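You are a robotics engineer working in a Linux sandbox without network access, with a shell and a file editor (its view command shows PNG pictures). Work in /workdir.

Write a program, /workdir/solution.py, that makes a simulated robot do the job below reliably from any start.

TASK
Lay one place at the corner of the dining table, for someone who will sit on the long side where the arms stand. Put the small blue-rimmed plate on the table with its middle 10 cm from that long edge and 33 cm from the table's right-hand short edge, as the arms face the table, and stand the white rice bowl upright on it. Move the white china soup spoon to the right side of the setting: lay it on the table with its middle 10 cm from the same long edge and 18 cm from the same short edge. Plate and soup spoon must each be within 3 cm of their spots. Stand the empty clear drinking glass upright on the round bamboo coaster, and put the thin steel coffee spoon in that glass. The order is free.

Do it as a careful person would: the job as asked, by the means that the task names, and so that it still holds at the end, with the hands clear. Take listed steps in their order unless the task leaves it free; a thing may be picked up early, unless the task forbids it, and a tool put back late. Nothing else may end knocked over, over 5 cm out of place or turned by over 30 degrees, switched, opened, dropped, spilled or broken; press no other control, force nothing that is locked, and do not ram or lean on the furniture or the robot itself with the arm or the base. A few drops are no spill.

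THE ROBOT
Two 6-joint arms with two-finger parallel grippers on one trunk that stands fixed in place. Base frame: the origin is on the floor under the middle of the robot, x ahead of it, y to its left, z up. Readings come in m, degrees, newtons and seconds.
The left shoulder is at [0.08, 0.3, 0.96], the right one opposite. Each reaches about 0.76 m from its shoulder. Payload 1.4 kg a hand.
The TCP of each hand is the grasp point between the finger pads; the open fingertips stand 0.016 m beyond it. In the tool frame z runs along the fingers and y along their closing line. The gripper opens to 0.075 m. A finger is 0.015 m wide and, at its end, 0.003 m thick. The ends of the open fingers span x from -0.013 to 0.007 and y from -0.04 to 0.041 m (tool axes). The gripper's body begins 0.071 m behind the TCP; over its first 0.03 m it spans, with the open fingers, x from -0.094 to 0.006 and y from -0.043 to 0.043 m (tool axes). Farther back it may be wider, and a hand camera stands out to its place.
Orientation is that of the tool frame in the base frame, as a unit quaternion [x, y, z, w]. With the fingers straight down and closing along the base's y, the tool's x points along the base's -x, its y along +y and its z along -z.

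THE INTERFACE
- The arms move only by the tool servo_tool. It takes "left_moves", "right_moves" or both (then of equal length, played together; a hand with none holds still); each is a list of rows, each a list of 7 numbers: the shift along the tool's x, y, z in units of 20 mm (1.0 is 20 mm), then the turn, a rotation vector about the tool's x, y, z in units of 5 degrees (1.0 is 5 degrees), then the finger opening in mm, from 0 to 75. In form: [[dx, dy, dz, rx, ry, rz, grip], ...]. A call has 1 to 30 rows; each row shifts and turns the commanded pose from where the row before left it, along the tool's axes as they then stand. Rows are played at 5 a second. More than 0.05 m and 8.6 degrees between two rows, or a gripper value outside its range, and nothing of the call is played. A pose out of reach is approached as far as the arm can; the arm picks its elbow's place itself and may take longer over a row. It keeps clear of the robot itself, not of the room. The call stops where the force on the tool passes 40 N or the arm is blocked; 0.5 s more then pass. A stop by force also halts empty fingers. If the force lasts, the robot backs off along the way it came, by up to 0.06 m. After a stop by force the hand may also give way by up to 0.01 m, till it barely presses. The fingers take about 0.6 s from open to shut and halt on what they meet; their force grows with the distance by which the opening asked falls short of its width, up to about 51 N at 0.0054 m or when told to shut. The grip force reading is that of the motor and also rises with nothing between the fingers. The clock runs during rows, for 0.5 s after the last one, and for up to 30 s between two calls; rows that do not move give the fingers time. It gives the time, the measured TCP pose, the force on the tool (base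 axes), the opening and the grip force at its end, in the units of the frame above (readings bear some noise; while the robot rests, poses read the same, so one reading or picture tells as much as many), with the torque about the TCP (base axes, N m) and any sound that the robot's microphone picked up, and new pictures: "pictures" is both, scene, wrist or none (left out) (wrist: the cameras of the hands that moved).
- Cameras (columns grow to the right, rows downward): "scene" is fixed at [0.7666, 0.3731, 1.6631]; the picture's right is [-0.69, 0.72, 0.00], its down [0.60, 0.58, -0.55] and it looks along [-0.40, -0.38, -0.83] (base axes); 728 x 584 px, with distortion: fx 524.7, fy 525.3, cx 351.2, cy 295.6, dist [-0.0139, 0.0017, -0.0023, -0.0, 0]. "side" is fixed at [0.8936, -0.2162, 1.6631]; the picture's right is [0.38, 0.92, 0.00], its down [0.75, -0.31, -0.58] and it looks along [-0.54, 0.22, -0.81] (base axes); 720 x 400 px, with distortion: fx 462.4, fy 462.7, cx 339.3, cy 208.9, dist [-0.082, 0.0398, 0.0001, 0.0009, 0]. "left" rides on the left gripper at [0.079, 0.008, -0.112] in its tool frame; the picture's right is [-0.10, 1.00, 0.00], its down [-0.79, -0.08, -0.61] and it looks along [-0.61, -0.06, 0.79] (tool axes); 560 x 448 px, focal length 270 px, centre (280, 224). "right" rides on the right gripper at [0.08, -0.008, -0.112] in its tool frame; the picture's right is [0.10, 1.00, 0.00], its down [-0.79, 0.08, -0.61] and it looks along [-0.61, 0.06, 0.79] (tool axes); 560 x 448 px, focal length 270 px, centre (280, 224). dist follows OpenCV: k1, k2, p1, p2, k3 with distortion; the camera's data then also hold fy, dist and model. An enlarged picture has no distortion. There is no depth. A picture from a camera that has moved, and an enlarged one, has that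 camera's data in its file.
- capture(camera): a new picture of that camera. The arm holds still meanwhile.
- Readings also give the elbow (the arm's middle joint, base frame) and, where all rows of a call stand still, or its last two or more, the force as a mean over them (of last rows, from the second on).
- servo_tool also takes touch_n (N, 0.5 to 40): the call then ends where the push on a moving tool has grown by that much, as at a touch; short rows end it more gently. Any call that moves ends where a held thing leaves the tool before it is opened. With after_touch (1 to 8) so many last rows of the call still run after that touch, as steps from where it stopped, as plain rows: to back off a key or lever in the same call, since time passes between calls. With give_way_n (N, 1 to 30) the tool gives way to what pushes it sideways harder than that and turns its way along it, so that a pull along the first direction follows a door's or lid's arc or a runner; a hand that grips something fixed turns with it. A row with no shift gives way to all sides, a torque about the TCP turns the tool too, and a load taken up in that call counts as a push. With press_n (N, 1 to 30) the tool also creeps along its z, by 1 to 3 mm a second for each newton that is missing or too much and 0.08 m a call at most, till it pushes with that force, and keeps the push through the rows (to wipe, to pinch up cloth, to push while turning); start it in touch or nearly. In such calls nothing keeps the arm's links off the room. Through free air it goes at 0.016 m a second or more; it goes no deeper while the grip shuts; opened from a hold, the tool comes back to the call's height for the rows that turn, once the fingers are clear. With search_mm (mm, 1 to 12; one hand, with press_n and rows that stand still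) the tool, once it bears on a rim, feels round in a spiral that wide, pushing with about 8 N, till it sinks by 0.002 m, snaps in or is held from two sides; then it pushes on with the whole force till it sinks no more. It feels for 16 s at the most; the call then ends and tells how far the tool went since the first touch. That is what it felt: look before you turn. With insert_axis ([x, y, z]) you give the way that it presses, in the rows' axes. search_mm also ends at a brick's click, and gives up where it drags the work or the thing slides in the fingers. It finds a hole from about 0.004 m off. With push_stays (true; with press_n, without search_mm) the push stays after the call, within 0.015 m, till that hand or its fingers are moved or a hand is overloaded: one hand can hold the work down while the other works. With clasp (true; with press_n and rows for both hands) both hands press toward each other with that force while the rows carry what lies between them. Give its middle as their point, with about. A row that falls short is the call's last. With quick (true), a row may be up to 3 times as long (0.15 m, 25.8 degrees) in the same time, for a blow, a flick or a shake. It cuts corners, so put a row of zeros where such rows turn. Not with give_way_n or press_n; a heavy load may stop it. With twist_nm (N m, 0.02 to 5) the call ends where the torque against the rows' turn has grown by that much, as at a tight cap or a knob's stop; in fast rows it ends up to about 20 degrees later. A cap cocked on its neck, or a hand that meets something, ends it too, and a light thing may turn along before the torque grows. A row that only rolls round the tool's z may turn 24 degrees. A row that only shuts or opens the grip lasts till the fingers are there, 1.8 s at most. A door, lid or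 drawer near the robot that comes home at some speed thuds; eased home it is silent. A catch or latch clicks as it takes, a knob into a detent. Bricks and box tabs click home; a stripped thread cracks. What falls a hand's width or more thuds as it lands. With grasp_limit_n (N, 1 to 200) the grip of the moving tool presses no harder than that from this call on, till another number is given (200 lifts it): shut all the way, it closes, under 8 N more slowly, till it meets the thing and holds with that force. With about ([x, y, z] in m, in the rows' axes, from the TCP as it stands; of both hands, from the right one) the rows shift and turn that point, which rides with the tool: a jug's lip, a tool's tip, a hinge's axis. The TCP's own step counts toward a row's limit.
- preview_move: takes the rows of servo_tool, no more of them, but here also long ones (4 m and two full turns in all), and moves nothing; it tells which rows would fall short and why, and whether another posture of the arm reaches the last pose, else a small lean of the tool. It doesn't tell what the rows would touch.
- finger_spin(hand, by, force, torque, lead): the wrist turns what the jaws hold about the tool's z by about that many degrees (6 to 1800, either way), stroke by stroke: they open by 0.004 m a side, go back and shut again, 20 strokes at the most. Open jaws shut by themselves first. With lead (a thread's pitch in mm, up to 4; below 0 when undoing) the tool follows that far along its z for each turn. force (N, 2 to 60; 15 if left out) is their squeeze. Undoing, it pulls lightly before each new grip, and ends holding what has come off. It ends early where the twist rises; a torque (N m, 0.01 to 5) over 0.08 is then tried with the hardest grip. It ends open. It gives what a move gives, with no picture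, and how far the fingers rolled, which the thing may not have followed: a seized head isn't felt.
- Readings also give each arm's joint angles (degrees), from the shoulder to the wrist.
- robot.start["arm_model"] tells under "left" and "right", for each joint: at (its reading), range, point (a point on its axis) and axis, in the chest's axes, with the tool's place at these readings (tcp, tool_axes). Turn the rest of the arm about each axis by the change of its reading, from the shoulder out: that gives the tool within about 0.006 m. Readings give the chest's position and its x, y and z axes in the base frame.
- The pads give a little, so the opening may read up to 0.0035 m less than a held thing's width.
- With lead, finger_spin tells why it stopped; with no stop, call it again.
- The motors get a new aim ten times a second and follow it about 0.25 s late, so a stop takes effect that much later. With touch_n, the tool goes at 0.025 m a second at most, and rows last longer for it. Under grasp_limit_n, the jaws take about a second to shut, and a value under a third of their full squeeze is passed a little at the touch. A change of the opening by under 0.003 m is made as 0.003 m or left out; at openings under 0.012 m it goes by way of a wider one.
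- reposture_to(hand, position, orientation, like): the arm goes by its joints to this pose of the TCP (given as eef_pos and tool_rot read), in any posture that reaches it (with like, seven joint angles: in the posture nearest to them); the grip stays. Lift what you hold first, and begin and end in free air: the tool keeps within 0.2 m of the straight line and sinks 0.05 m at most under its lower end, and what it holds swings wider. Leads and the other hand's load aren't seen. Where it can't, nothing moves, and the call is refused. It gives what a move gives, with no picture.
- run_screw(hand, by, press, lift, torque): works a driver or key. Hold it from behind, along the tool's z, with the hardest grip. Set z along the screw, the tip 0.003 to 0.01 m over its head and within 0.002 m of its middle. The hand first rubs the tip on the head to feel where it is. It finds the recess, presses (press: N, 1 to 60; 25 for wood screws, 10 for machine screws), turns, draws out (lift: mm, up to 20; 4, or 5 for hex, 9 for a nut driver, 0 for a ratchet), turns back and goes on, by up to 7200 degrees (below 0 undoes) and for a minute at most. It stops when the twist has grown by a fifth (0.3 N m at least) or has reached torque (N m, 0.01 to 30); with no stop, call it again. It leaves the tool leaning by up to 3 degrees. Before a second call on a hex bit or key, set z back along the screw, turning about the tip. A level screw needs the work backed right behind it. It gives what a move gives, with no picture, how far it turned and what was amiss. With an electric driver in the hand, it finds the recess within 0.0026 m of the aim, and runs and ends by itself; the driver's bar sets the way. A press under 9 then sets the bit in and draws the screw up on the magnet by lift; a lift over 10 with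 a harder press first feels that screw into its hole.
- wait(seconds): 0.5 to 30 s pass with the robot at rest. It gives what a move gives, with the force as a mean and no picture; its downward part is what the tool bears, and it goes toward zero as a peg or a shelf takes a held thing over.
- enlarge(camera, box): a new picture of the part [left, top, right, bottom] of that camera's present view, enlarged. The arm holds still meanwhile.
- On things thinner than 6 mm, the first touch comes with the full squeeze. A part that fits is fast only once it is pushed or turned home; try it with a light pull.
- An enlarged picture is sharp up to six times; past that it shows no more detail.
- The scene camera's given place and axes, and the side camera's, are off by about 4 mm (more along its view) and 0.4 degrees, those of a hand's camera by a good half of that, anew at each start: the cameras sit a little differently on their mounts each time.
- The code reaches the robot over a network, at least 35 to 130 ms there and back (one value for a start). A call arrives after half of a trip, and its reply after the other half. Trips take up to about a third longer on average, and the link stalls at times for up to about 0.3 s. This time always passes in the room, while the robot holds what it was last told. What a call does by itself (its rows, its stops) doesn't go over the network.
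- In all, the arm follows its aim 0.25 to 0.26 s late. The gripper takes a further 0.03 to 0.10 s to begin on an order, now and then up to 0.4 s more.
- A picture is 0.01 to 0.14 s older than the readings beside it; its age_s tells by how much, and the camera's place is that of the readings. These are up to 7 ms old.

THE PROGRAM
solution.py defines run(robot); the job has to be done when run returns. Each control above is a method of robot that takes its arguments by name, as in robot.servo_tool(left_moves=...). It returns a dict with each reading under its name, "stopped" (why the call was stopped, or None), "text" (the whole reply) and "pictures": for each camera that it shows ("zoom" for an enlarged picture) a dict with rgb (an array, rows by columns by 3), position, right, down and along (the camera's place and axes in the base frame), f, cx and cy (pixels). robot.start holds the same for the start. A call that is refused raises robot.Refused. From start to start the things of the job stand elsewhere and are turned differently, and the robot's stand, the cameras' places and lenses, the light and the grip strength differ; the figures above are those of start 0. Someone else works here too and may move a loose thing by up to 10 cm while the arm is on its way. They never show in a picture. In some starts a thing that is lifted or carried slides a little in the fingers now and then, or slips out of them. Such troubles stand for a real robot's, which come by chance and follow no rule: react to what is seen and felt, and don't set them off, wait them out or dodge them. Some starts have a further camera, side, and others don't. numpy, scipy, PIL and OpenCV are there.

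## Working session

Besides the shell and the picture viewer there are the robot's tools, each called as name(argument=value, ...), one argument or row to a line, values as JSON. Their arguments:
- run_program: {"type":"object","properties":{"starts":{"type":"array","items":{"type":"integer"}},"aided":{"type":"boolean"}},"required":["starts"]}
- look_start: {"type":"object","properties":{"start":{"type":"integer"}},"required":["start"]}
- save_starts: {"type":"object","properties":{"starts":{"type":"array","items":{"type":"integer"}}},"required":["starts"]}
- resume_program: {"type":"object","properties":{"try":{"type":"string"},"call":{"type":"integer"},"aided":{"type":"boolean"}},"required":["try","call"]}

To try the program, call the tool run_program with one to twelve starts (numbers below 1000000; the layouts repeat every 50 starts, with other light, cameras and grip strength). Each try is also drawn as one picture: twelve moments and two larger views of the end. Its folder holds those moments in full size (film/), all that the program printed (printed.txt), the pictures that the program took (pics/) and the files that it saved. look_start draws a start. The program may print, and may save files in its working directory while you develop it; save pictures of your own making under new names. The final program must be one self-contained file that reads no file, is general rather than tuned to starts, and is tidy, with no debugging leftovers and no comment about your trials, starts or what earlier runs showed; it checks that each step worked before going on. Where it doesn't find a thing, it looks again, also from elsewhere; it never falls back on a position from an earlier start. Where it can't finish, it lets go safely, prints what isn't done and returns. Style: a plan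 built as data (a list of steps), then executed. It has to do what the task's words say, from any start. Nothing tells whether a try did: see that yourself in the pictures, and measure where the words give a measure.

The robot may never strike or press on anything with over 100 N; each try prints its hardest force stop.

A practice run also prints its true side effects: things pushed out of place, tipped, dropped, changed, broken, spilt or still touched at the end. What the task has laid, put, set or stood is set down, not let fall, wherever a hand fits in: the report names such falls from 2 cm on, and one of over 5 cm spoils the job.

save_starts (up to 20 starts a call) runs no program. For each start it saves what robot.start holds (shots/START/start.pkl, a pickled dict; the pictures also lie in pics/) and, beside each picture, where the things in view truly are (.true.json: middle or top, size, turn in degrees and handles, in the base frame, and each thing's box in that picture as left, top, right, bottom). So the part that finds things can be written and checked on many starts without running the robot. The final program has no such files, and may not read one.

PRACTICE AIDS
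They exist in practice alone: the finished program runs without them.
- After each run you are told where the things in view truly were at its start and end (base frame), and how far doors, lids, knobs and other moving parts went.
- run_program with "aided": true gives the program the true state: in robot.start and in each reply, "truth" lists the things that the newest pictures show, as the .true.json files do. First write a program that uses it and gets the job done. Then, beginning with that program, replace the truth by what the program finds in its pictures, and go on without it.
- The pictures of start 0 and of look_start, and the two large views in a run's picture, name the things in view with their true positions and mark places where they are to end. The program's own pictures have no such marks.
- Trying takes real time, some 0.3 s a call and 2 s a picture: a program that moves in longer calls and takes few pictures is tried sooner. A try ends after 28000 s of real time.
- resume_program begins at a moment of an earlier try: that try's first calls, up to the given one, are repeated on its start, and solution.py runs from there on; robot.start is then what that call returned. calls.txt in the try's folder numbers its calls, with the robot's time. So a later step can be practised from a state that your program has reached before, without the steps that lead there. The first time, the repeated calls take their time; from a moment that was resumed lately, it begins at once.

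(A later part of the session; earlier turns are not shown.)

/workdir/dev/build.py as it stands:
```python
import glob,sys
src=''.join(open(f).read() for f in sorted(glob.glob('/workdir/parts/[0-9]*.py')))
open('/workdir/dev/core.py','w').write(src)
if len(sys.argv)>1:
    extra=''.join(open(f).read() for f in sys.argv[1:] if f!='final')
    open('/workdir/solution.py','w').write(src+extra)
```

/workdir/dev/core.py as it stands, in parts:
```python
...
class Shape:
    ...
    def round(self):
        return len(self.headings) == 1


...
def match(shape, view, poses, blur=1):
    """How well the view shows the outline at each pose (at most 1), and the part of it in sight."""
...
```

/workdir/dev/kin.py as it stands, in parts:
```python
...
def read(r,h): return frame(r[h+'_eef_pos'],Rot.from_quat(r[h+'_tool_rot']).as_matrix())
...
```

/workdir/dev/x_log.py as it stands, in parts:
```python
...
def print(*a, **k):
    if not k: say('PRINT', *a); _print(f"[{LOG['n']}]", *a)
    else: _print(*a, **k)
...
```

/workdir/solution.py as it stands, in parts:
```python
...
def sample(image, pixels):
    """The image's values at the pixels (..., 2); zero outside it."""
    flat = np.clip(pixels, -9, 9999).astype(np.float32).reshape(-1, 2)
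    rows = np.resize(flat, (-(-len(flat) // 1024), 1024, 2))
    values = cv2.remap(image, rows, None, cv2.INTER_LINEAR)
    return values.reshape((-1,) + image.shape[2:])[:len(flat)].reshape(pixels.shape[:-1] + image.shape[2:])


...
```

run_program(
  starts=[1047,3029,3031,29,2041,2040,2043,2046],
  aided=true,
)

```text
start 1047: the program ran to its end; ended at 374 s after 279 calls; force stops 0; side effects: none; picture: runs/046_start1047/film.png
truly, at the start (base frame, m): small plate middle [0.62, 0.22, 0.771], turned 0.0 degrees; child rice bowl middle [0.637, -0.23, 0.788], turned 72.0 degrees; china spoon middle [0.506, 0.133, 0.769], turned 90.0 degrees; juice glass middle [0.473, -0.175, 0.803], turned 84.0 degrees; bamboo coaster middle [0.65, 0.03, 0.763], turned 0.0 degrees; coffee spoon middle [0.492, 0.023, 0.765], turned -177.0 degrees; mangosteen middle [0.76, -0.24, 0.782], turned 0.0 degrees; filled dough ball middle [0.765, 0.22, 0.78], turned 0.0 degrees; guava middle [0.76, -0.13, 0.793], turned 0.0 degrees; tea cup middle [0.735, 0.08, 0.783], turned 0.0 degrees; stone mortar middle [0.8, 0.38, 0.796], turned 0.0 degrees
truly, at the end (base frame, m): small plate middle [0.514, 0.003, 0.771], turned -14.0 degrees; child rice bowl middle [0.518, 0.003, 0.796], turned 94.0 degrees; china spoon middle [0.511, -0.15, 0.769], turned -1.0 degrees; juice glass middle [0.645, 0.033, 0.809], turned 96.0 degrees; bamboo coaster middle [0.65, 0.03, 0.763], turned 0.0 degrees; coffee spoon middle [0.662, 0.037, 0.835], turned -168.0 degrees
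truly, parts that move: scale needle turns from 0 (shut) to 360 (open) degrees: 0.2 at the start, 0.2 to 0.2 on the way, 0.2 at the end; scale pan slides from -2 (shut) to 22 (open) mm: 0 at the start, 0 to 0 on the way, 0 at the end
[137] stopped in row 4 (right hand): the held thing left the tool; the commanded pose is now the measured one
[279] The place is laid.

start 3029: the program ran to its end; ended at 304 s after 232 calls; force stops 0; side effects: none; picture: runs/046_start3029/film.png
truly, at the start (base frame, m): small plate middle [0.585, 0.286, 0.771], turned 91.0 degrees; dining table top [0.495, 0.67, 0.76], turned 0.0 degrees; child rice bowl middle [0.578, -0.165, 0.788], turned 5.0 degrees; china spoon middle [0.383, 0.245, 0.769], turned 90.0 degrees; juice glass middle [0.399, -0.197, 0.803], turned 104.0 degrees; bamboo coaster middle [0.6, 0.03, 0.763], turned 0.0 degrees; coffee spoon middle [0.417, -0.052, 0.765], turned 86.0 degrees; mangosteen middle [0.71, -0.24, 0.782], turned 0.0 degrees; filled dough ball middle [0.715, 0.22, 0.78], turned 0.0 degrees; guava middle [0.71, -0.13, 0.793], turned 0.0 degrees; stone mortar middle [0.75, 0.38, 0.796], turned 0.0 degrees; tea cup middle [0.685, 0.08, 0.783], turned 0.0 degrees; tea cup middle [0.685, 0.01, 0.783], turned 80.0 degrees; tea cup middle [0.753, 0.08, 0.783], turned 40.0 degrees
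truly, at the end (base frame, m): small plate middle [0.46, -0.001, 0.771], turned 48.0 degrees; dining table top [0.495, 0.67, 0.76], turned 0.0 degrees; child rice bowl middle [0.461, 0.004, 0.796], turned 34.0 degrees; china spoon middle [0.459, -0.147, 0.769], turned 18.0 degrees; juice glass middle [0.593, 0.031, 0.809], turned 134.0 degrees; bamboo coaster middle [0.6, 0.03, 0.763], turned 0.0 degrees; coffee spoon middle [0.61, 0.028, 0.834], turned 175.0 degrees
truly, parts that move: scale needle turns from 0 (shut) to 360 (open) degrees: 0.2 at the start, 0.2 to 0.2 on the way, 0.2 at the end; scale pan slides from -2 (shut) to 22 (open) mm: 0 at the start, 0 to 0 on the way, 0 at the end; table gas stove knob turns from 0 (shut) to 150 (open) degrees: 0 at the start, 0 to 0 on the way, 0 at the end; gas lock lever turns from 0 (shut) to 90 (open) degrees: 90 at the start, 90 to 90 on the way, 90 at the end
[232] The place is laid.

start 3031: the program ran to its end; ended at 519 s after 376 calls; force stops 0; side effects: none; picture: runs/046_start3031/film.png
truly, at the start (base frame, m): small plate middle [0.614, 0.257, 0.771], turned -91.0 degrees; dining table top [0.545, 0.67, 0.76], turned 0.0 degrees; child rice bowl middle [0.632, -0.232, 0.788], turned 179.0 degrees; china spoon middle [0.509, 0.039, 0.769], turned 90.0 degrees; juice glass middle [0.474, -0.299, 0.803], turned 90.0 degrees; bamboo coaster middle [0.65, 0.03, 0.763], turned 0.0 degrees; coffee spoon middle [0.464, -0.122, 0.764], turned 0.0 degrees; mangosteen middle [0.76, -0.24, 0.782], turned 0.0 degrees; filled dough ball middle [0.765, 0.22, 0.78], turned 0.0 degrees; guava middle [0.76, -0.13, 0.793], turned 0.0 degrees; tea cup middle [0.735, 0.08, 0.783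], turned 0.0 degrees; stone mortar middle [0.8, 0.38, 0.796], turned 0.0 degrees
truly, at the end (base frame, m): small plate middle [0.521, -0.001, 0.771], turned -120.0 degrees; dining table top [0.545, 0.67, 0.76], turned 0.0 degrees; child rice bowl middle [0.521, -0.001, 0.796], turned -157.0 degrees; china spoon middle [0.513, -0.148, 0.769], turned -1.0 degrees; juice glass middle [0.645, 0.031, 0.809], turned 116.0 degrees; bamboo coaster middle [0.65, 0.03, 0.763], turned 0.0 degrees; coffee spoon middle [0.661, 0.038, 0.834], turned -147.0 degrees
truly, parts that move: scale needle turns from 0 (shut) to 360 (open) degrees: 0.2 at the start, 0.2 to 0.2 on the way, 0.2 at the end; scale pan slides from -2 (shut) to 22 (open) mm: 0 at the start, 0 to 0 on the way, 0 at the end
[72] stopped in row 8 (right hand): the held thing left the tool; the commanded pose is now the measured one
[141] stopped in row 8 (right hand): the held thing left the tool; the commanded pose is now the measured one
[183] stopped in row 6 (right hand): the held thing left the tool; the commanded pose is now the measured one
[376] The place is laid.

start 29: the program ran to its end; ended at 279 s after 227 calls; force stops 0; side effects: none; picture: runs/046_start29/film.png
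truly, at the start (base frame, m): small plate middle [0.585, 0.286, 0.771], turned 91.0 degrees; dining table top [0.495, 0.67, 0.76], turned 0.0 degrees; child rice bowl middle [0.578, -0.165, 0.788], turned 5.0 degrees; china spoon middle [0.383, 0.245, 0.769], turned 90.0 degrees; juice glass middle [0.399, -0.197, 0.803], turned 104.0 degrees; bamboo coaster middle [0.6, 0.03, 0.763], turned 0.0 degrees; coffee spoon middle [0.417, -0.052, 0.765], turned 86.0 degrees; mangosteen middle [0.71, -0.24, 0.782], turned 0.0 degrees; filled dough ball middle [0.715, 0.22, 0.78], turned 0.0 degrees; guava middle [0.71, -0.13, 0.793], turned 0.0 degrees; stone mortar middle [0.75, 0.38, 0.796], turned 0.0 degrees; tea cup middle [0.685, 0.08, 0.783], turned 0.0 degrees; tea cup middle [0.685, 0.01, 0.783], turned 80.0 degrees; tea cup middle [0.753, 0.08, 0.783], turned 40.0 degrees
truly, at the end (base frame, m): small plate middle [0.462, -0.001, 0.771], turned 48.0 degrees; dining table top [0.495, 0.67, 0.76], turned 0.0 degrees; child rice bowl middle [0.464, 0.002, 0.796], turned 33.0 degrees; china spoon middle [0.46, -0.148, 0.769], turned 17.0 degrees; juice glass middle [0.599, 0.029, 0.809], turned 136.0 degrees; bamboo coaster middle [0.6, 0.03, 0.763], turned 0.0 degrees; coffee spoon middle [0.616, 0.022, 0.835], turned 168.0 degrees
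truly, parts that move: scale needle turns from 0 (shut) to 360 (open) degrees: 0.2 at the start, 0.2 to 0.2 on the way, 0.2 at the end; scale pan slides from -2 (shut) to 22 (open) mm: 0 at the start, 0 to 0 on the way, 0 at the end; table gas stove knob turns from 0 (shut) to 150 (open) degrees: 0 at the start, 0 to 0 on the way, 0 at the end; gas lock lever turns from 0 (shut) to 90 (open) degrees: 90 at the start, 90 to 90 on the way, 90 at the end
[227] The place is laid.

start 2041: the program ran to its end; ended at 281 s after 236 calls; force stops 0; side effects: none; picture: runs/046_start2041/film.png
truly, at the start (base frame, m): small plate middle [0.52, 0.22, 0.771], turned 0.0 degrees; child rice bowl middle [0.542, -0.175, 0.788], turned -72.0 degrees; china spoon middle [0.351, 0.242, 0.769], turned 90.0 degrees; juice glass middle [0.359, -0.264, 0.803], turned -167.0 degrees; bamboo coaster middle [0.55, 0.03, 0.763], turned 0.0 degrees; coffee spoon middle [0.371, -0.046, 0.765], turned 150.0 degrees; mangosteen middle [0.66, -0.24, 0.782], turned 0.0 degrees; filled dough ball middle [0.665, 0.22, 0.78], turned 0.0 degrees; stone mortar middle [0.7, 0.38, 0.796], turned 0.0 degrees; guava middle [0.66, -0.13, 0.793], turned 0.0 degrees; tea cup middle [0.635, 0.08, 0.783], turned 0.0 degrees; tea cup middle [0.635, 0.01, 0.783], turned 80.0 degrees; tea cup middle [0.703, 0.08, 0.783], turned 40.0 degrees; table gas stove knob middle [0.685, 0.598, 0.808], turned to 0.0 degrees (shut 0.0, open 150.0); scale needle middle [0.791, -0.15, 0.872], turned to 0.2 degrees (shut 0.0, open 360.0); gas lock lever middle [0.716, 0.584, 0.853], turned to 90.0 degrees (shut 0.0, open 90.0)
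truly, at the end (base frame, m): small plate middle [0.408, -0.001, 0.771], turned -43.0 degrees; child rice bowl middle [0.408, 0.002, 0.796], turned -35.0 degrees; china spoon middle [0.411, -0.148, 0.769], turned 0.0 degrees; juice glass middle [0.543, 0.029, 0.809], turned -138.0 degrees; bamboo coaster middle [0.55, 0.03, 0.763], turned 0.0 degrees; coffee spoon middle [0.561, 0.036, 0.835], turned -155.0 degrees; mangosteen middle [0.66, -0.24, 0.782], turned 0.0 degrees
truly, parts that move: table gas stove knob turns from 0 (shut) to 150 (open) degrees: 0 at the start, 0 to 0 on the way, 0 at the end; scale needle turns from 0 (shut) to 360 (open) degrees: 0.2 at the start, 0.2 to 0.2 on the way, 0.2 at the end; gas lock lever turns from 0 (shut) to 90 (open) degrees: 90 at the start, 90 to 90 on the way, 90 at the end; scale pan slides from -2 (shut) to 22 (open) mm: 0 at the start, 0 to 0 on the way, 0 at the end
[236] The place is laid.

start 2040: the program ran to its end; ended at 340 s after 264 calls; force stops 0; side effects: none; picture: runs/046_start2040/film.png
truly, at the start (base frame, m): small plate middle [0.529, 0.24, 0.771], turned 0.0 degrees; child rice bowl middle [0.535, -0.186, 0.788], turned 89.0 degrees; china spoon middle [0.342, 0.201, 0.769], turned 90.0 degrees; juice glass middle [0.367, -0.247, 0.803], turned 16.0 degrees; bamboo coaster middle [0.55, 0.03, 0.763], turned 0.0 degrees; coffee spoon middle [0.448, -0.069, 0.765], turned 88.0 degrees; mangosteen middle [0.66, -0.24, 0.782], turned 0.0 degrees; filled dough ball middle [0.665, 0.22, 0.78], turned 0.0 degrees; guava middle [0.66, -0.13, 0.793], turned 0.0 degrees; stone mortar middle [0.7, 0.38, 0.796], turned 0.0 degrees; tea cup middle [0.635, 0.08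, 0.783], turned 0.0 degrees; tea cup middle [0.635, 0.01, 0.783], turned 80.0 degrees; tea cup middle [0.703, 0.08, 0.783], turned 40.0 degrees; scale needle middle [0.791, -0.15, 0.872], turned to 0.2 degrees (shut 0.0, open 360.0); table gas stove knob middle [0.685, 0.598, 0.808], turned to 0.0 degrees (shut 0.0, open 150.0); gas lock lever middle [0.716, 0.584, 0.853], turned to 90.0 degrees (shut 0.0, open 90.0)
truly, at the end (base frame, m): small plate middle [0.409, 0.0, 0.771], turned -49.0 degrees; child rice bowl middle [0.408, 0.003, 0.796], turned 120.0 degrees; china spoon middle [0.41, -0.151, 0.769], turned 1.0 degrees; juice glass middle [0.55, 0.03, 0.809], turned 46.0 degrees; bamboo coaster middle [0.55, 0.03, 0.763], turned 0.0 degrees; coffee spoon middle [0.561, 0.042, 0.834], turned -143.0 degrees; stone mortar middle [0.7, 0.38, 0.796], turned 0.0 degrees
truly, parts that move: scale needle turns from 0 (shut) to 360 (open) degrees: 0.2 at the start, 0.2 to 0.2 on the way, 0.2 at the end; table gas stove knob turns from 0 (shut) to 150 (open) degrees: 0 at the start, 0 to 0 on the way, 0 at the end; gas lock lever turns from 0 (shut) to 90 (open) degrees: 90 at the start, 90 to 90 on the way, 90 at the end; scale pan slides from -2 (shut) to 22 (open) mm: 0 at the start, 0 to 0 on the way, 0 at the end
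[264] The place is laid.

start 2043: the program ran to its end; ended at 321 s after 254 calls; force stops 0; side effects: none; picture: runs/046_start2043/film.png
truly, at the start (base frame, m): small plate middle [0.57, 0.22, 0.771], turned 0.0 degrees; dining table top [0.495, 0.67, 0.76], turned 0.0 degrees; child rice bowl middle [0.582, -0.15, 0.788], turned 0.0 degrees; china spoon middle [0.436, 0.111, 0.769], turned 90.0 degrees; juice glass middle [0.417, -0.249, 0.803], turned 131.0 degrees; bamboo coaster middle [0.6, 0.03, 0.763], turned 0.0 degrees; coffee spoon middle [0.458, -0.038, 0.765], turned 130.0 degrees; mangosteen middle [0.71, -0.24, 0.782], turned 0.0 degrees; filled dough ball middle [0.715, 0.22, 0.78], turned 0.0 degrees; guava middle [0.71, -0.13, 0.793], turned 0.0 degrees; stone mortar middle [0.75, 0.38, 0.796], turned 0.0 degrees; tea cup middle [0.685, 0.08, 0.783], turned 0.0 degrees; tea cup middle [0.685, 0.01, 0.783], turned 80.0 degrees; tea cup middle [0.753, 0.08, 0.783], turned 40.0 degrees
truly, at the end (base frame, m): small plate middle [0.458, 0.002, 0.771], turned -30.0 degrees; dining table top [0.495, 0.67, 0.76], turned 0.0 degrees; child rice bowl middle [0.46, 0.005, 0.796], turned 24.0 degrees; china spoon middle [0.459, -0.148, 0.769], turned 19.0 degrees; juice glass middle [0.599, 0.033, 0.809], turned 148.0 degrees; bamboo coaster middle [0.6, 0.03, 0.763], turned 0.0 degrees; coffee spoon middle [0.616, 0.039, 0.834], turned -156.0 degrees
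truly, parts that move: scale needle turns from 0 (shut) to 360 (open) degrees: 0.2 at the start, 0.2 to 0.2 on the way, 0.2 at the end; scale pan slides from -2 (shut) to 22 (open) mm: 0 at the start, 0 to 0 on the way, 0 at the end; table gas stove knob turns from 0 (shut) to 150 (open) degrees: 0 at the start, 0 to 0 on the way, 0 at the end
[31] the glass is no longer in its place
[254] The place is laid.

start 2046: the program ran to its end; ended at 282 s after 231 calls; force stops 0; side effects: none; picture: runs/046_start2046/film.png
truly, at the start (base frame, m): small plate middle [0.57, 0.27, 0.771], turned 0.0 degrees; dining table top [0.495, 0.72, 0.76], turned 0.0 degrees; child rice bowl middle [0.586, -0.126, 0.788], turned 11.0 degrees; china spoon middle [0.437, 0.228, 0.769], turned 90.0 degrees; juice glass middle [0.442, -0.238, 0.803], turned 6.0 degrees; bamboo coaster middle [0.6, 0.08, 0.763], turned 0.0 degrees; coffee spoon middle [0.413, 0.026, 0.765], turned -95.0 degrees; filled dough ball middle [0.715, 0.27, 0.78], turned 0.0 degrees; mangosteen middle [0.71, -0.19, 0.782], turned 0.0 degrees; tea cup middle [0.685, 0.13, 0.783], turned 0.0 degrees; stone mortar middle [0.75, 0.43, 0.796], turned 0.0 degrees; tea cup middle [0.685, 0.06, 0.783], turned 80.0 degrees; guava middle [0.71, -0.08, 0.793], turned 0.0 degrees; tea cup middle [0.753, 0.13, 0.783], turned 40.0 degrees; tea cup middle [0.753, 0.06, 0.783], turned 120.0 degrees
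truly, at the end (base frame, m): small plate middle [0.461, 0.051, 0.771], turned -41.0 degrees; dining table top [0.495, 0.72, 0.76], turned 0.0 degrees; child rice bowl middle [0.462, 0.057, 0.796], turned 33.0 degrees; china spoon middle [0.458, -0.1, 0.769], turned -12.0 degrees; juice glass middle [0.601, 0.081, 0.809], turned 34.0 degrees; bamboo coaster middle [0.6, 0.08, 0.763], turned 0.0 degrees; coffee spoon middle [0.614, 0.09, 0.834], turned -141.0 degrees
truly, parts that move: scale needle turns from 0 (shut) to 360 (open) degrees: 0.2 at the start, 0.2 to 0.2 on the way, 0.2 at the end; scale pan slides from -2 (shut) to 22 (open) mm: 0 at the start, 0 to 0 on the way, 0 at the end
[231] The place is laid.
```

```bash
cd /workdir; python dev/rep.py 046 | grep -v "find soup spoon None\|left the tool" | sed 's/ n[0-9]//g; s/   */ /g' | cut -c1-300; python - <<'E'
import glob,re,numpy as np
first=[];oth=[]
for f in sorted(glob.glob('runs/046*/log.txt')):
    n={'l':0,'r':0}; last=''
    for line in open(f):
        m=re.match(r'\[\s*(\d+)\s+[\d.]+\] ([lr]) look (\d+) change \[([^\]]*)\] \[([^\]]*)\]',line)
        if m:
            s=m[2];n[s]+=1; c=np.array(m[4].split(),float)
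            if n[s]>2:
                (first if 'travel<take' in last else oth).append(np.linalg.norm(c))
                if np.linalg.norm(c)>4: print(f,line.strip(),last[14:60])
        elif ' at [' in line: last=line
print(len(first),np.percentile(first,[50,90,100]).round(1),len(oth),np.percentile(oth,[50,90,100]).round(1))
E
```

```text
046_start29 gl l w66 in(0 0 -0) t0 end(0 1) | co l w6 in(-0 2 1) t78 end(14 -4) | so r w11 in(-1 2 -1) t1 end(1 2) | pl l w4 in(0 1 2) t3 end(0 1) | bo r w2 in(1 4 -1) t5 end(3 1) lean 0.37
046_start1047 gl r w68 in(-1 2 0) t1 end(-1 5) | co l w6 in(3 2 -0) t78 end(10 8) | so r w12 in(1 1 3) t1 end(2 -1) | pl r w3 in(1 -1 0) t4 end(4 -0) | bo r w8 in(0 -1 -0) t3 end(3 -2) lean 0.33
046_start2040 gl l w68 in(-0 1 -2) t0 end(0 3) | co r w6 in(-1 -0 -0) t1 end(-2 -1) | co r w6 in(-1 -0 1) t77 end(13 3) | so r w11 in(-1 0 -0) t1 end(-1 -2) | pl l w3 in(-2 -2 4) t4 end(-2 -3) | bo r w2 in(-0 5 1) t4 end(1 4) lean 0.41
046_start2041 gl l w68 in(-5 -2 -2) t2 end(-4 -0) | co r w6 in(-1 2 1) t77 end(15 -6) | so r w11 in(1 1 2) t0 end(3 2) | pl l w3 in(-2 -2 3) t3 end(-1 -2) | bo r w3 in(-0 3 1) t2 end(3 2) lean 0.32
 [ 37 55.9] TRUESLIDE glass go<take<take [ 5.5 -3.9 -2.6] w 68.0 true@37 [46. 68. 64.] yaw -168.0 tilt 2 foot 20
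046_start2043 gl r w64 in(3 2 1) t4 end(-0 4) | co r w6 in(1 0 0) t78 end(13 -2) | so r w11 in(1 1 2) t4 end(1 1) | pl l w3 in(-3 3 3) t3 end(-9 -4) | bo r w7 in(1 2 2) t4 end(2 -0) lean 0.55
 [ 27 45.1] MOVED juice glass since 26 [ 43. -26. 0.] yaw 131.0 131.0 tilt 0
 [ 31 46.7] PRINT the glass is no longer in its place
046_start2046 gl l w69 in(-1 0 -2) t3 end(1 5) | co r w6 in(0 -1 -2) t77 end(12 0) | so l w11 in(-1 1 1) t0 end(-1 -1) | pl l w4 in(-1 3 2) t3 end(-1 1) | bo r w6 in(2 5 -2) t2 end(3 4) lean 0.38
046_start3029 gl l w67 in(-2 -1 -0) t1 end(-6 -0) | co l w6 in(-0 2 3) t79 end(10 -0) | so r w11 in(-2 2 -1) t1 end(-2 2) | pl l w4 in(-1 -2 3) t2 end(-1 -3) | bo r w3 in(2 5 -1) t2 end(5 3) lean 0.32
046_start3031 gl r w67 in(-3 -0 -2) t1 end(1 0) | co r w6 in(-2 -1 1) t1 end(1 -2) | co r w6 in(-1 0 2) t0 end(-45 11) | co r w6 in(-1 -1 -1) t78 end(14 -3) | so r w11 in(0 0 -0) t1 end(5 0) | pl l w3 in(1 3 0) t3 end(8 2) | bo r w7 in(-2 -2 -1) t3 end(2 -0) lean 0.49
runs/046_start1047/log.txt [ 68  97.3] l look 131 change [-2.7  3.3 -0.8] [ 0.5 -0.1  0. ] sd [0.2 0.3 0.4] travel<take<take at [115.  354.8  60.2] miss [
runs/046_start2040/log.txt [194 264.9] l look 46 change [ 3.7  0.7 -2. ] [-0.1 -0.1  0.2] sd [0.4 0.7 0.4] travel<take<take at [110.4 613.1  42.4] miss [
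runs/046_start2046/log.txt [ 29  46.8] l look 54 change [-1.4  1.8 -4.5] [ 0.5  0.  -0. ] sd [1.4 1.1 1.1] travel<take<take at [42.9 93.3 88.2] miss [-1.
47 [1.2 3.6 5. ] 269 [0.8 1.6 2.8]
```

```bash
cd /workdir && python dev/build.py final && python -m py_compile solution.py && cp solution.py dev/solution_047.py && cp -r parts /tmp/parts_047 && wc -l solution.py && awk 'length>120' solution.py | wc -l && grep -nEi "truth|debug|pickle|open\(|todo|start [0-9]|trial|earlier run|imwrite|np\.save|LOG\b|sleep" solution.py | cut -c1-140; python - <<'E'
import ast,re,collections,random,glob
src=open('/workdir/solution.py').read(); t=ast.parse(src)
words=collections.Counter(re.findall(r'[A-Za-z_]\w*',src))
names=set()
for n in ast.walk(t):
    if isinstance(n,(ast.FunctionDef,ast.ClassDef)): names.add(n.name)
    elif isinstance(n,ast.Name) and isinstance(n.ctx,ast.Store): names.add(n.id)
    elif isinstance(n,ast.alias): names.add(n.asname or n.name)
    elif isinstance(n,ast.arg): names.add(n.arg)
print('used once:',[n for n in names if words[n]<2 and not n.startswith('_')])
print([l.strip() for l in src.splitlines() if 'print(' in l])
used={int(d.split('start')[1]) for d in glob.glob('/workdir/runs/*_start*')}|{int(d.split('/')[-1]) for d in glob.glob('/workdir/shots/[0-9]*')}
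random.seed(); S=[50*random.randrange(2000,19999)+l for l in sorted(random.sample(range(50),10))]
print(S,[s%50 for s in S],set(S)&used)
E
```

```text
1494 solution.py
0
used once: ['run']
['print(trouble)', 'print("\\n".join(f"Not done: {step}" for step in open_steps(scene)) or "The place is laid.")']
[736453, 454354, 882909, 319911, 362118, 354521, 393323, 744485, 925687, 360147] [3, 4, 9, 11, 18, 21, 23, 35, 37, 47] set()
```

run_program(
  starts=[736453,454354,882909,319911,362118,354521,393323,744485,925687,360147],
)

```text
start 736453: the program ran to its end; ended at 370 s after 281 calls; force stops 0; side effects: none; picture: runs/047_start736453/film.png
truly, at the start (base frame, m): small plate middle [0.57, 0.22, 0.771], turned 0.0 degrees; dining table top [0.495, 0.67, 0.76], turned 0.0 degrees; child rice bowl middle [0.586, -0.182, 0.788], turned 154.0 degrees; china spoon middle [0.407, 0.211, 0.769], turned 90.0 degrees; juice glass middle [0.423, -0.21, 0.803], turned 169.0 degrees; bamboo coaster middle [0.6, 0.03, 0.763], turned 0.0 degrees; coffee spoon middle [0.461, -0.017, 0.765], turned 73.0 degrees; mangosteen middle [0.71, -0.24, 0.782], turned 0.0 degrees; filled dough ball middle [0.715, 0.22, 0.78], turned 0.0 degrees; guava middle [0.71, -0.13, 0.793], turned 0.0 degrees; stone mortar middle [0.75, 0.38, 0.796], turned 0.0 degrees; tea cup middle [0.685, 0.08, 0.783], turned 0.0 degrees; tea cup middle [0.685, 0.01, 0.783], turned 80.0 degrees; tea cup middle [0.753, 0.08, 0.783], turned 40.0 degrees
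truly, at the end (base frame, m): small plate middle [0.461, 0.001, 0.771], turned -30.0 degrees; dining table top [0.495, 0.67, 0.76], turned 0.0 degrees; child rice bowl middle [0.46, 0.004, 0.796], turned -177.0 degrees; china spoon middle [0.46, -0.15, 0.769], turned -1.0 degrees; juice glass middle [0.597, 0.03, 0.809], turned -167.0 degrees; bamboo coaster middle [0.6, 0.03, 0.763], turned 0.0 degrees; coffee spoon middle [0.613, 0.039, 0.834], turned -151.0 degrees
truly, parts that move: scale needle turns from 0 (shut) to 360 (open) degrees: 0.2 at the start, 0.2 to 0.2 on the way, 0.2 at the end; scale pan slides from -2 (shut) to 22 (open) mm: 0 at the start, 0 to 0 on the way, 0 at the end
the coffee spoon is no longer in its place
The place is laid.

start 454354: the program ran to its end; ended at 271 s after 227 calls; force stops 0; side effects: none; picture: runs/047_start454354/film.png
truly, at the start (base frame, m): small plate middle [0.57, 0.17, 0.771], turned 0.0 degrees; dining table top [0.495, 0.62, 0.76], turned 0.0 degrees; child rice bowl middle [0.582, -0.2, 0.788], turned 0.0 degrees; china spoon middle [0.501, 0.014, 0.769], turned 90.0 degrees; juice glass middle [0.586, -0.327, 0.803], turned 145.0 degrees; bamboo coaster middle [0.6, -0.02, 0.763], turned 0.0 degrees; coffee spoon middle [0.434, -0.188, 0.765], turned -94.0 degrees; mangosteen middle [0.71, -0.29, 0.782], turned 0.0 degrees; guava middle [0.71, -0.18, 0.793], turned 0.0 degrees; filled dough ball middle [0.715, 0.17, 0.78], turned 0.0 degrees; stone mortar middle [0.75, 0.33, 0.796], turned 0.0 degrees; tea cup middle [0.685, -0.04, 0.783], turned 80.0 degrees; tea cup middle [0.685, 0.03, 0.783], turned 0.0 degrees; table gas stove knob middle [0.735, 0.548,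 0.808], turned to 0.0 degrees (shut 0.0, open 150.0); gas lock lever middle [0.766, 0.534, 0.853], turned to 90.0 degrees (shut 0.0, open 90.0)
truly, at the end (base frame, m): small plate middle [0.464, -0.05, 0.771], turned -29.0 degrees; dining table top [0.495, 0.62, 0.76], turned 0.0 degrees; child rice bowl middle [0.464, -0.048, 0.796], turned 9.0 degrees; china spoon middle [0.462, -0.2, 0.769], turned 19.0 degrees; juice glass middle [0.592, -0.019, 0.809], turned 169.0 degrees; bamboo coaster middle [0.6, -0.02, 0.763], turned 0.0 degrees; coffee spoon middle [0.61, -0.017, 0.834], turned -160.0 degrees
truly, parts that move: table gas stove knob turns from 0 (shut) to 150 (open) degrees: 0 at the start, 0 to 0 on the way, 0 at the end; gas lock lever turns from 0 (shut) to 90 (open) degrees: 90 at the start, 90 to 90 on the way, 90 at the end; scale needle turns from 0 (shut) to 360 (open) degrees: 0.2 at the start, 0.2 to 0.2 on the way, 0.2 at the end; scale pan slides from -2 (shut) to 22 (open) mm: 0 at the start, 0 to 0 on the way, 0 at the end
The place is laid.

start 882909: the program ran to its end; ended at 291 s after 232 calls; force stops 0; side effects: none; picture: runs/047_start882909/film.png
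truly, at the start (base frame, m): small plate middle [0.582, 0.263, 0.771], turned 0.0 degrees; dining table top [0.545, 0.72, 0.76], turned 0.0 degrees; child rice bowl middle [0.647, -0.131, 0.788], turned 94.0 degrees; china spoon middle [0.461, 0.153, 0.769], turned 90.0 degrees; juice glass middle [0.445, -0.17, 0.803], turned -116.0 degrees; bamboo coaster middle [0.65, 0.08, 0.763], turned 0.0 degrees; coffee spoon middle [0.524, 0.045, 0.765], turned 93.0 degrees; filled dough ball middle [0.765, 0.27, 0.78], turned 0.0 degrees; mangosteen middle [0.76, -0.19, 0.782], turned 0.0 degrees; tea cup middle [0.735, 0.13, 0.783], turned 0.0 degrees; tea cup middle [0.735, 0.06, 0.783], turned 80.0 degrees; guava middle [0.76, -0.08, 0.793], turned 0.0 degrees; stone mortar middle [0.8, 0.43, 0.796], turned 0.0 degrees
truly, at the end (base frame, m): small plate middle [0.511, 0.052, 0.771], turned -8.0 degrees; dining table top [0.545, 0.72, 0.76], turned 0.0 degrees; child rice bowl middle [0.512, 0.056, 0.796], turned 120.0 degrees; china spoon middle [0.511, -0.099, 0.769], turned 0.0 degrees; juice glass middle [0.648, 0.078, 0.809], turned -88.0 degrees; bamboo coaster middle [0.65, 0.08, 0.763], turned 0.0 degrees; coffee spoon middle [0.663, 0.088, 0.835], turned -153.0 degrees
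truly, parts that move: scale needle turns from 0 (shut) to 360 (open) degrees: 0.2 at the start, 0.2 to 0.2 on the way, 0.2 at the end; scale pan slides from -2 (shut) to 22 (open) mm: 0 at the start, 0 to 0 on the way, 0 at the end
The place is laid.

start 319911: the program ran to its end; ended at 339 s after 262 calls; force stops 0; side effects: none; picture: runs/047_start319911/film.png
truly, at the start (base frame, m): small plate middle [0.62, 0.22, 0.771], turned 0.0 degrees; dining table top [0.545, 0.67, 0.76], turned 0.0 degrees; child rice bowl middle [0.64, -0.225, 0.788], turned 160.0 degrees; china spoon middle [0.446, 0.192, 0.769], turned 90.0 degrees; juice glass middle [0.449, -0.289, 0.803], turned -55.0 degrees; bamboo coaster middle [0.65, 0.03, 0.763], turned 0.0 degrees; coffee spoon middle [0.472, -0.116, 0.765], turned -60.0 degrees; mangosteen middle [0.76, -0.24, 0.782], turned 0.0 degrees; filled dough ball middle [0.765, 0.22, 0.78], turned 0.0 degrees; guava middle [0.76, -0.13, 0.793], turned 0.0 degrees; tea cup middle [0.735, 0.08, 0.783], turned 0.0 degrees; stone mortar middle [0.8, 0.38, 0.796], turned 0.0 degrees
truly, at the end (base frame, m): small plate middle [0.514, 0.002, 0.771], turned -14.0 degrees; dining table top [0.545, 0.67, 0.76], turned 0.0 degrees; child rice bowl middle [0.514, 0.0, 0.796], turned -176.0 degrees; china spoon middle [0.512, -0.148, 0.769], turned 0.0 degrees; juice glass middle [0.653, 0.029, 0.809], turned -33.0 degrees; bamboo coaster middle [0.65, 0.03, 0.763], turned 0.0 degrees; coffee spoon middle [0.665, 0.04, 0.834], turned -148.0 degrees
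truly, parts that move: scale needle turns from 0 (shut) to 360 (open) degrees: 0.2 at the start, 0.2 to 0.2 on the way, 0.2 at the end; scale pan slides from -2 (shut) to 22 (open) mm: 0 at the start, 0 to 0 on the way, 0 at the end
the glass is no longer in its place
The place is laid.

start 362118: the program ran to its end; ended at 320 s after 255 calls; force stops 0; side effects: none; picture: runs/047_start362118/film.png
truly, at the start (base frame, m): small plate middle [0.573, 0.196, 0.771], turned -92.0 degrees; dining table top [0.495, 0.62, 0.76], turned 0.0 degrees; child rice bowl middle [0.594, -0.237, 0.788], turned -98.0 degrees; china spoon middle [0.407, 0.134, 0.769], turned 90.0 degrees; juice glass middle [0.427, -0.255, 0.803], turned 8.0 degrees; bamboo coaster middle [0.6, -0.02, 0.763], turned 0.0 degrees; coffee spoon middle [0.435, -0.133, 0.765], turned 43.0 degrees; mangosteen middle [0.71, -0.29, 0.782], turned 0.0 degrees; guava middle [0.71, -0.18, 0.793], turned 0.0 degrees; filled dough ball middle [0.715, 0.17, 0.78], turned 0.0 degrees; stone mortar middle [0.75, 0.33, 0.796], turned 0.0 degrees; tea cup middle [0.685, -0.04, 0.783], turned 80.0 degrees; tea cup middle [0.685, 0.03, 0.783], turned 0.0 degrees; table gas stove knob middle [0.735, 0.548, 0.808], turned to 0.0 degrees (shut 0.0, open 150.0); gas lock lever middle [0.766, 0.534, 0.853], turned to 90.0 degrees (shut 0.0, open 90.0)
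truly, at the end (base frame, m): small plate middle [0.463, -0.049, 0.771], turned -128.0 degrees; dining table top [0.495, 0.62, 0.76], turned 0.0 degrees; child rice bowl middle [0.464, -0.05, 0.796], turned -70.0 degrees; china spoon middle [0.46, -0.198, 0.769], turned -1.0 degrees; juice glass middle [0.6, -0.021, 0.809], turned 32.0 degrees; bamboo coaster middle [0.6, -0.02, 0.763], turned 0.0 degrees; coffee spoon middle [0.614, -0.013, 0.834], turned -155.0 degrees
truly, parts that move: table gas stove knob turns from 0 (shut) to 150 (open) degrees: 0 at the start, 0 to 0 on the way, 0 at the end; gas lock lever turns from 0 (shut) to 90 (open) degrees: 90 at the start, 90 to 90 on the way, 90 at the end; scale needle turns from 0 (shut) to 360 (open) degrees: 0.2 at the start, 0.2 to 0.2 on the way, 0.2 at the end; scale pan slides from -2 (shut) to 22 (open) mm: 0 at the start, 0 to 0 on the way, 0 at the end
The place is laid.

start 354521: the program ran to its end; ended at 295 s after 225 calls; force stops 0; side effects: none; picture: runs/047_start354521/film.png
truly, at the start (base frame, m): small plate middle [0.52, 0.27, 0.771], turned 0.0 degrees; dining table top [0.445, 0.72, 0.76], turned 0.0 degrees; child rice bowl middle [0.548, -0.132, 0.788], turned -10.0 degrees; china spoon middle [0.378, 0.138, 0.769], turned 90.0 degrees; juice glass middle [0.356, -0.178, 0.803], turned 30.0 degrees; bamboo coaster middle [0.55, 0.08, 0.763], turned 0.0 degrees; coffee spoon middle [0.4, -0.038, 0.765], turned -85.0 degrees; filled dough ball middle [0.665, 0.27, 0.78], turned 0.0 degrees; mangosteen middle [0.66, -0.19, 0.782], turned 0.0 degrees; tea cup middle [0.635, 0.13, 0.783], turned 0.0 degrees; stone mortar middle [0.7, 0.43, 0.796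], turned 0.0 degrees; tea cup middle [0.635, 0.06, 0.783], turned 80.0 degrees; guava middle [0.66, -0.08, 0.793], turned 0.0 degrees; tea cup middle [0.703, 0.13, 0.783], turned 40.0 degrees; tea cup middle [0.703, 0.06, 0.783], turned 120.0 degrees; scale needle middle [0.791, -0.1, 0.872], turned to 0.2 degrees (shut 0.0, open 360.0)
truly, at the end (base frame, m): small plate middle [0.409, 0.053, 0.771], turned -48.0 degrees; dining table top [0.445, 0.72, 0.76], turned 0.0 degrees; child rice bowl middle [0.411, 0.053, 0.796], turned 17.0 degrees; china spoon middle [0.41, -0.099, 0.769], turned 0.0 degrees; juice glass middle [0.552, 0.078, 0.809], turned 66.0 degrees; bamboo coaster middle [0.55, 0.08, 0.763], turned 0.0 degrees; coffee spoon middle [0.568, 0.085, 0.835], turned -148.0 degrees; filled dough ball middle [0.665, 0.27, 0.78], turned 0.0 degrees
truly, parts that move: scale needle turns from 0 (shut) to 360 (open) degrees: 0.2 at the start, 0.2 to 0.2 on the way, 0.2 at the end; scale pan slides from -2 (shut) to 22 (open) mm: 0 at the start, 0 to 0 on the way, 0 at the end
The place is laid.

start 393323: the program ran to its end; ended at 283 s after 237 calls; force stops 0; side effects: none; picture: runs/047_start393323/film.png
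truly, at the start (base frame, m): small plate middle [0.52, 0.22, 0.771], turned 0.0 degrees; dining table top [0.445, 0.67, 0.76], turned 0.0 degrees; child rice bowl middle [0.528, -0.158, 0.788], turned 180.0 degrees; china spoon middle [0.39, 0.191, 0.769], turned 90.0 degrees; juice glass middle [0.546, -0.281, 0.803], turned 161.0 degrees; bamboo coaster middle [0.55, 0.03, 0.763], turned 0.0 degrees; coffee spoon middle [0.407, 0.037, 0.765], turned 1.0 degrees; mangosteen middle [0.66, -0.24, 0.782], turned 0.0 degrees; filled dough ball middle [0.665, 0.22, 0.78], turned 0.0 degrees; guava middle [0.66, -0.13, 0.793], turned 0.0 degrees; stone mortar middle [0.7, 0.38, 0.796], turned 0.0 degrees; tea cup middle [0.635, 0.08, 0.783], turned 0.0 degrees; tea cup middle [0.635, 0.01, 0.783], turned 80.0 degrees; tea cup middle [0.703, 0.08, 0.783], turned 40.0 degrees; scale needle middle [0.791, -0.15, 0.872], turned to 0.2 degrees (shut 0.0, open 360.0); table gas stove knob middle [0.685, 0.598, 0.808], turned to 0.0 degrees (shut 0.0, open 150.0)
truly, at the end (base frame, m): small plate middle [0.407, 0.001, 0.771], turned -43.0 degrees; dining table top [0.445, 0.67, 0.76], turned 0.0 degrees; child rice bowl middle [0.405, 0.002, 0.796], turned -155.0 degrees; china spoon middle [0.409, -0.149, 0.769], turned 12.0 degrees; juice glass middle [0.546, 0.029, 0.809], turned -166.0 degrees; bamboo coaster middle [0.55, 0.03, 0.763], turned 0.0 degrees; coffee spoon middle [0.562, 0.039, 0.835], turned -143.0 degrees
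truly, parts that move: scale needle turns from 0 (shut) to 360 (open) degrees: 0.2 at the start, 0.2 to 0.2 on the way, 0.2 at the end; table gas stove knob turns from 0 (shut) to 150 (open) degrees: 0 at the start, 0 to 0 on the way, 0 at the end; scale pan slides from -2 (shut) to 22 (open) mm: 0 at the start, 0 to 0 on the way, 0 at the end
The place is laid.

start 744485: the program ran to its end; ended at 269 s after 221 calls; force stops 0; side effects: none; picture: runs/047_start744485/film.png
truly, at the start (base frame, m): small plate middle [0.577, 0.172, 0.771], turned -180.0 degrees; dining table top [0.495, 0.62, 0.76], turned 0.0 degrees; child rice bowl middle [0.582, -0.2, 0.788], turned 0.0 degrees; china spoon middle [0.417, 0.003, 0.769], turned 90.0 degrees; juice glass middle [0.54, -0.32, 0.803], turned 159.0 degrees; bamboo coaster middle [0.6, -0.02, 0.763], turned 0.0 degrees; coffee spoon middle [0.399, -0.208, 0.765], turned -68.0 degrees; mangosteen middle [0.71, -0.29, 0.782], turned 0.0 degrees; guava middle [0.71, -0.18, 0.793], turned 0.0 degrees; filled dough ball middle [0.715, 0.17, 0.78], turned 0.0 degrees; stone mortar middle [0.75, 0.33, 0.796], turned 0.0 degrees; tea cup middle [0.685, -0.04, 0.783], turned 80.0 degrees; tea cup middle [0.685, 0.03, 0.783], turned 0.0 degrees; table gas stove knob middle [0.735, 0.548, 0.808], turned to 0.0 degrees (shut 0.0, open 150.0); gas lock lever middle [0.766, 0.534, 0.853], turned to 90.0 degrees (shut 0.0, open 90.0)
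truly, at the end (base frame, m): small plate middle [0.466, -0.047, 0.771], turned 152.0 degrees; dining table top [0.495, 0.62, 0.76], turned 0.0 degrees; child rice bowl middle [0.471, -0.051, 0.796], turned -4.0 degrees; china spoon middle [0.46, -0.199, 0.769], turned 18.0 degrees; juice glass middle [0.598, -0.02, 0.809], turned -171.0 degrees; bamboo coaster middle [0.6, -0.02, 0.763], turned 0.0 degrees; coffee spoon middle [0.612, -0.01, 0.835], turned -144.0 degrees
truly, parts that move: table gas stove knob turns from 0 (shut) to 150 (open) degrees: 0 at the start, 0 to 0 on the way, 0 at the end; gas lock lever turns from 0 (shut) to 90 (open) degrees: 90 at the start, 90 to 90 on the way, 90 at the end; scale needle turns from 0 (shut) to 360 (open) degrees: 0.2 at the start, 0.2 to 0.2 on the way, 0.2 at the end; scale pan slides from -2 (shut) to 22 (open) mm: 0 at the start, 0 to 0 on the way, 0 at the end
The place is laid.

start 925687: the program ran to its end; ended at 374 s after 292 calls; force stops 0; side effects: none; picture: runs/047_start925687/film.png
truly, at the start (base frame, m): small plate middle [0.604, 0.278, 0.771], turned 89.0 degrees; dining table top [0.545, 0.72, 0.76], turned 0.0 degrees; child rice bowl middle [0.606, -0.117, 0.788], turned 88.0 degrees; china spoon middle [0.473, 0.138, 0.769], turned 90.0 degrees; juice glass middle [0.599, -0.245, 0.803], turned 8.0 degrees; bamboo coaster middle [0.65, 0.08, 0.763], turned 0.0 degrees; coffee spoon middle [0.428, -0.086, 0.765], turned 82.0 degrees; filled dough ball middle [0.765, 0.27, 0.78], turned 0.0 degrees; mangosteen middle [0.76, -0.19, 0.782], turned 0.0 degrees; tea cup middle [0.735, 0.13, 0.783], turned 0.0 degrees; tea cup middle [0.735, 0.06, 0.783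], turned 80.0 degrees; guava middle [0.76, -0.08, 0.793], turned 0.0 degrees; stone mortar middle [0.8, 0.43, 0.796], turned 0.0 degrees
truly, at the end (base frame, m): small plate middle [0.511, 0.052, 0.771], turned 83.0 degrees; dining table top [0.545, 0.72, 0.76], turned 0.0 degrees; child rice bowl middle [0.512, 0.052, 0.796], turned 104.0 degrees; china spoon middle [0.512, -0.099, 0.769], turned 43.0 degrees; juice glass middle [0.658, 0.08, 0.809], turned 6.0 degrees; bamboo coaster middle [0.65, 0.08, 0.763], turned 0.0 degrees; coffee spoon middle [0.64, 0.072, 0.834], turned 41.0 degrees
truly, parts that move: scale needle turns from 0 (shut) to 360 (open) degrees: 0.2 at the start, 0.2 to 0.2 on the way, 0.2 at the end; scale pan slides from -2 (shut) to 22 (open) mm: 0 at the start, 0 to 0 on the way, 0 at the end
the glass is no longer in its place
The place is laid.

start 360147: the program ran to its end; ended at 334 s after 268 calls; force stops 0; side effects: none; picture: runs/047_start360147/film.png
truly, at the start (base frame, m): small plate middle [0.62, 0.22, 0.771], turned 0.0 degrees; dining table top [0.545, 0.67, 0.76], turned 0.0 degrees; child rice bowl middle [0.637, -0.23, 0.788], turned 72.0 degrees; china spoon middle [0.506, 0.133, 0.769], turned 90.0 degrees; juice glass middle [0.473, -0.175, 0.803], turned 84.0 degrees; bamboo coaster middle [0.65, 0.03, 0.763], turned 0.0 degrees; coffee spoon middle [0.492, 0.023, 0.765], turned -177.0 degrees; mangosteen middle [0.76, -0.24, 0.782], turned 0.0 degrees; filled dough ball middle [0.765, 0.22, 0.78], turned 0.0 degrees; guava middle [0.76, -0.13, 0.793], turned 0.0 degrees; tea cup middle [0.735, 0.08, 0.783], turned 0.0 degrees; stone mortar middle [0.8, 0.38, 0.796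], turned 0.0 degrees
truly, at the end (base frame, m): small plate middle [0.513, 0.002, 0.771], turned -12.0 degrees; dining table top [0.545, 0.67, 0.76], turned 0.0 degrees; child rice bowl middle [0.515, 0.0, 0.796], turned 92.0 degrees; china spoon middle [0.511, -0.149, 0.769], turned 0.0 degrees; juice glass middle [0.648, 0.032, 0.809], turned 96.0 degrees; bamboo coaster middle [0.65, 0.03, 0.763], turned 0.0 degrees; coffee spoon middle [0.665, 0.037, 0.835], turned -172.0 degrees
truly, parts that move: scale needle turns from 0 (shut) to 360 (open) degrees: 0.2 at the start, 0.2 to 0.2 on the way, 0.2 at the end; scale pan slides from -2 (shut) to 22 (open) mm: 0 at the start, 0 to 0 on the way, 0 at the end
the plate is no longer in its place
The place is laid.
```

```bash
cd /workdir && cmp solution.py dev/solution_047.py && cmp solution.py runs/047_start736453/solution.py && echo "solution.py is the file that was tried"; python - <<'E'
import numpy as np
# coaster, plate, bowl, soup spoon, glass, coffee spoon (true end positions from the run report)
R={736453:[(.6,.03),(.461,.001),(.46,.004),(.46,-.15),(.597,.03),(.613,.039)],
454354:[(.6,-.02),(.464,-.05),(.464,-.048),(.462,-.2),(.592,-.019),(.61,-.017)],
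882909:[(.65,.08),(.511,.052),(.512,.056),(.511,-.099),(.648,.078),(.663,.088)],
319911:[(.65,.03),(.514,.002),(.514,0),(.512,-.148),(.653,.029),(.665,.04)],
362118:[(.6,-.02),(.463,-.049),(.464,-.05),(.46,-.198),(.6,-.021),(.614,-.013)],
354521:[(.55,.08),(.409,.053),(.411,.053),(.41,-.099),(.552,.078),(.568,.085)],
393323:[(.55,.03),(.407,.001),(.405,.002),(.409,-.149),(.546,.029),(.562,.039)],
744485:[(.6,-.02),(.466,-.047),(.471,-.051),(.46,-.199),(.598,-.02),(.612,-.01)],
925687:[(.65,.08),(.511,.052),(.512,.052),(.512,-.099),(.658,.08),(.64,.072)],
360147:[(.65,.03),(.513,.002),(.515,0),(.511,-.149),(.648,.032),(.665,.037)]}
n=lambda v:round(1e3*float(np.linalg.norm(v)),1)
for s,v in R.items():
    c,p,b,so,g,co=map(np.array,v); corner=c-[.24,.36]
    print(s,'plate',n(p-corner-[.1,.33]),'soup',n(so-corner-[.1,.18]),'bowl-plate',n(b-p),'glass-coaster',n(g-c),'spoon-glass',n(co-g),'mm')
E
for d in runs/047_*; do echo $d: $(cat $d/printed.txt | tr '\n' '|'); done; ls runs/047_start736453/film; python -c "
from PIL import Image; print(Image.open('/workdir/runs/047_start736453/film.png').size)"
```

```text
solution.py is the file that was tried
736453 plate 1.4 soup 0.0 bowl-plate 3.2 glass-coaster 3.0 spoon-glass 18.4 mm
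454354 plate 4.0 soup 2.0 bowl-plate 2.0 glass-coaster 8.1 spoon-glass 18.1 mm
882909 plate 2.2 soup 1.4 bowl-plate 4.1 glass-coaster 2.8 spoon-glass 18.0 mm
319911 plate 4.5 soup 2.8 bowl-plate 2.0 glass-coaster 3.2 spoon-glass 16.3 mm
362118 plate 3.2 soup 2.0 bowl-plate 1.4 glass-coaster 1.0 spoon-glass 16.1 mm
354521 plate 3.2 soup 1.0 bowl-plate 2.0 glass-coaster 2.8 spoon-glass 17.5 mm
393323 plate 3.2 soup 1.4 bowl-plate 2.2 glass-coaster 4.1 spoon-glass 18.9 mm
744485 plate 6.7 soup 1.0 bowl-plate 6.4 glass-coaster 2.0 spoon-glass 17.2 mm
925687 plate 2.2 soup 2.2 bowl-plate 1.0 glass-coaster 8.0 spoon-glass 19.7 mm
360147 plate 3.6 soup 1.4 bowl-plate 2.8 glass-coaster 2.8 spoon-glass 17.7 mm
runs/047_start319911: the glass is no longer in its place|The place is laid.|
runs/047_start354521: The place is laid.|
runs/047_start360147: the plate is no longer in its place|The place is laid.|
runs/047_start362118: The place is laid.|
runs/047_start393323: The place is laid.|
runs/047_start454354: The place is laid.|
runs/047_start736453: the coffee spoon is no longer in its place|The place is laid.|
runs/047_start744485: The place is laid.|
runs/047_start882909: The place is laid.|
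runs/047_start925687: the glass is no longer in its place|The place is laid.|
00_0s.png
01_17s.png
02_45s.png
03_63s.png
04_91s.png
05_110s.png
06_144s.png
07_173s.png
08_216s.png
09_255s.png
10_320s.png
11_370s.png
(1280, 1000)
```

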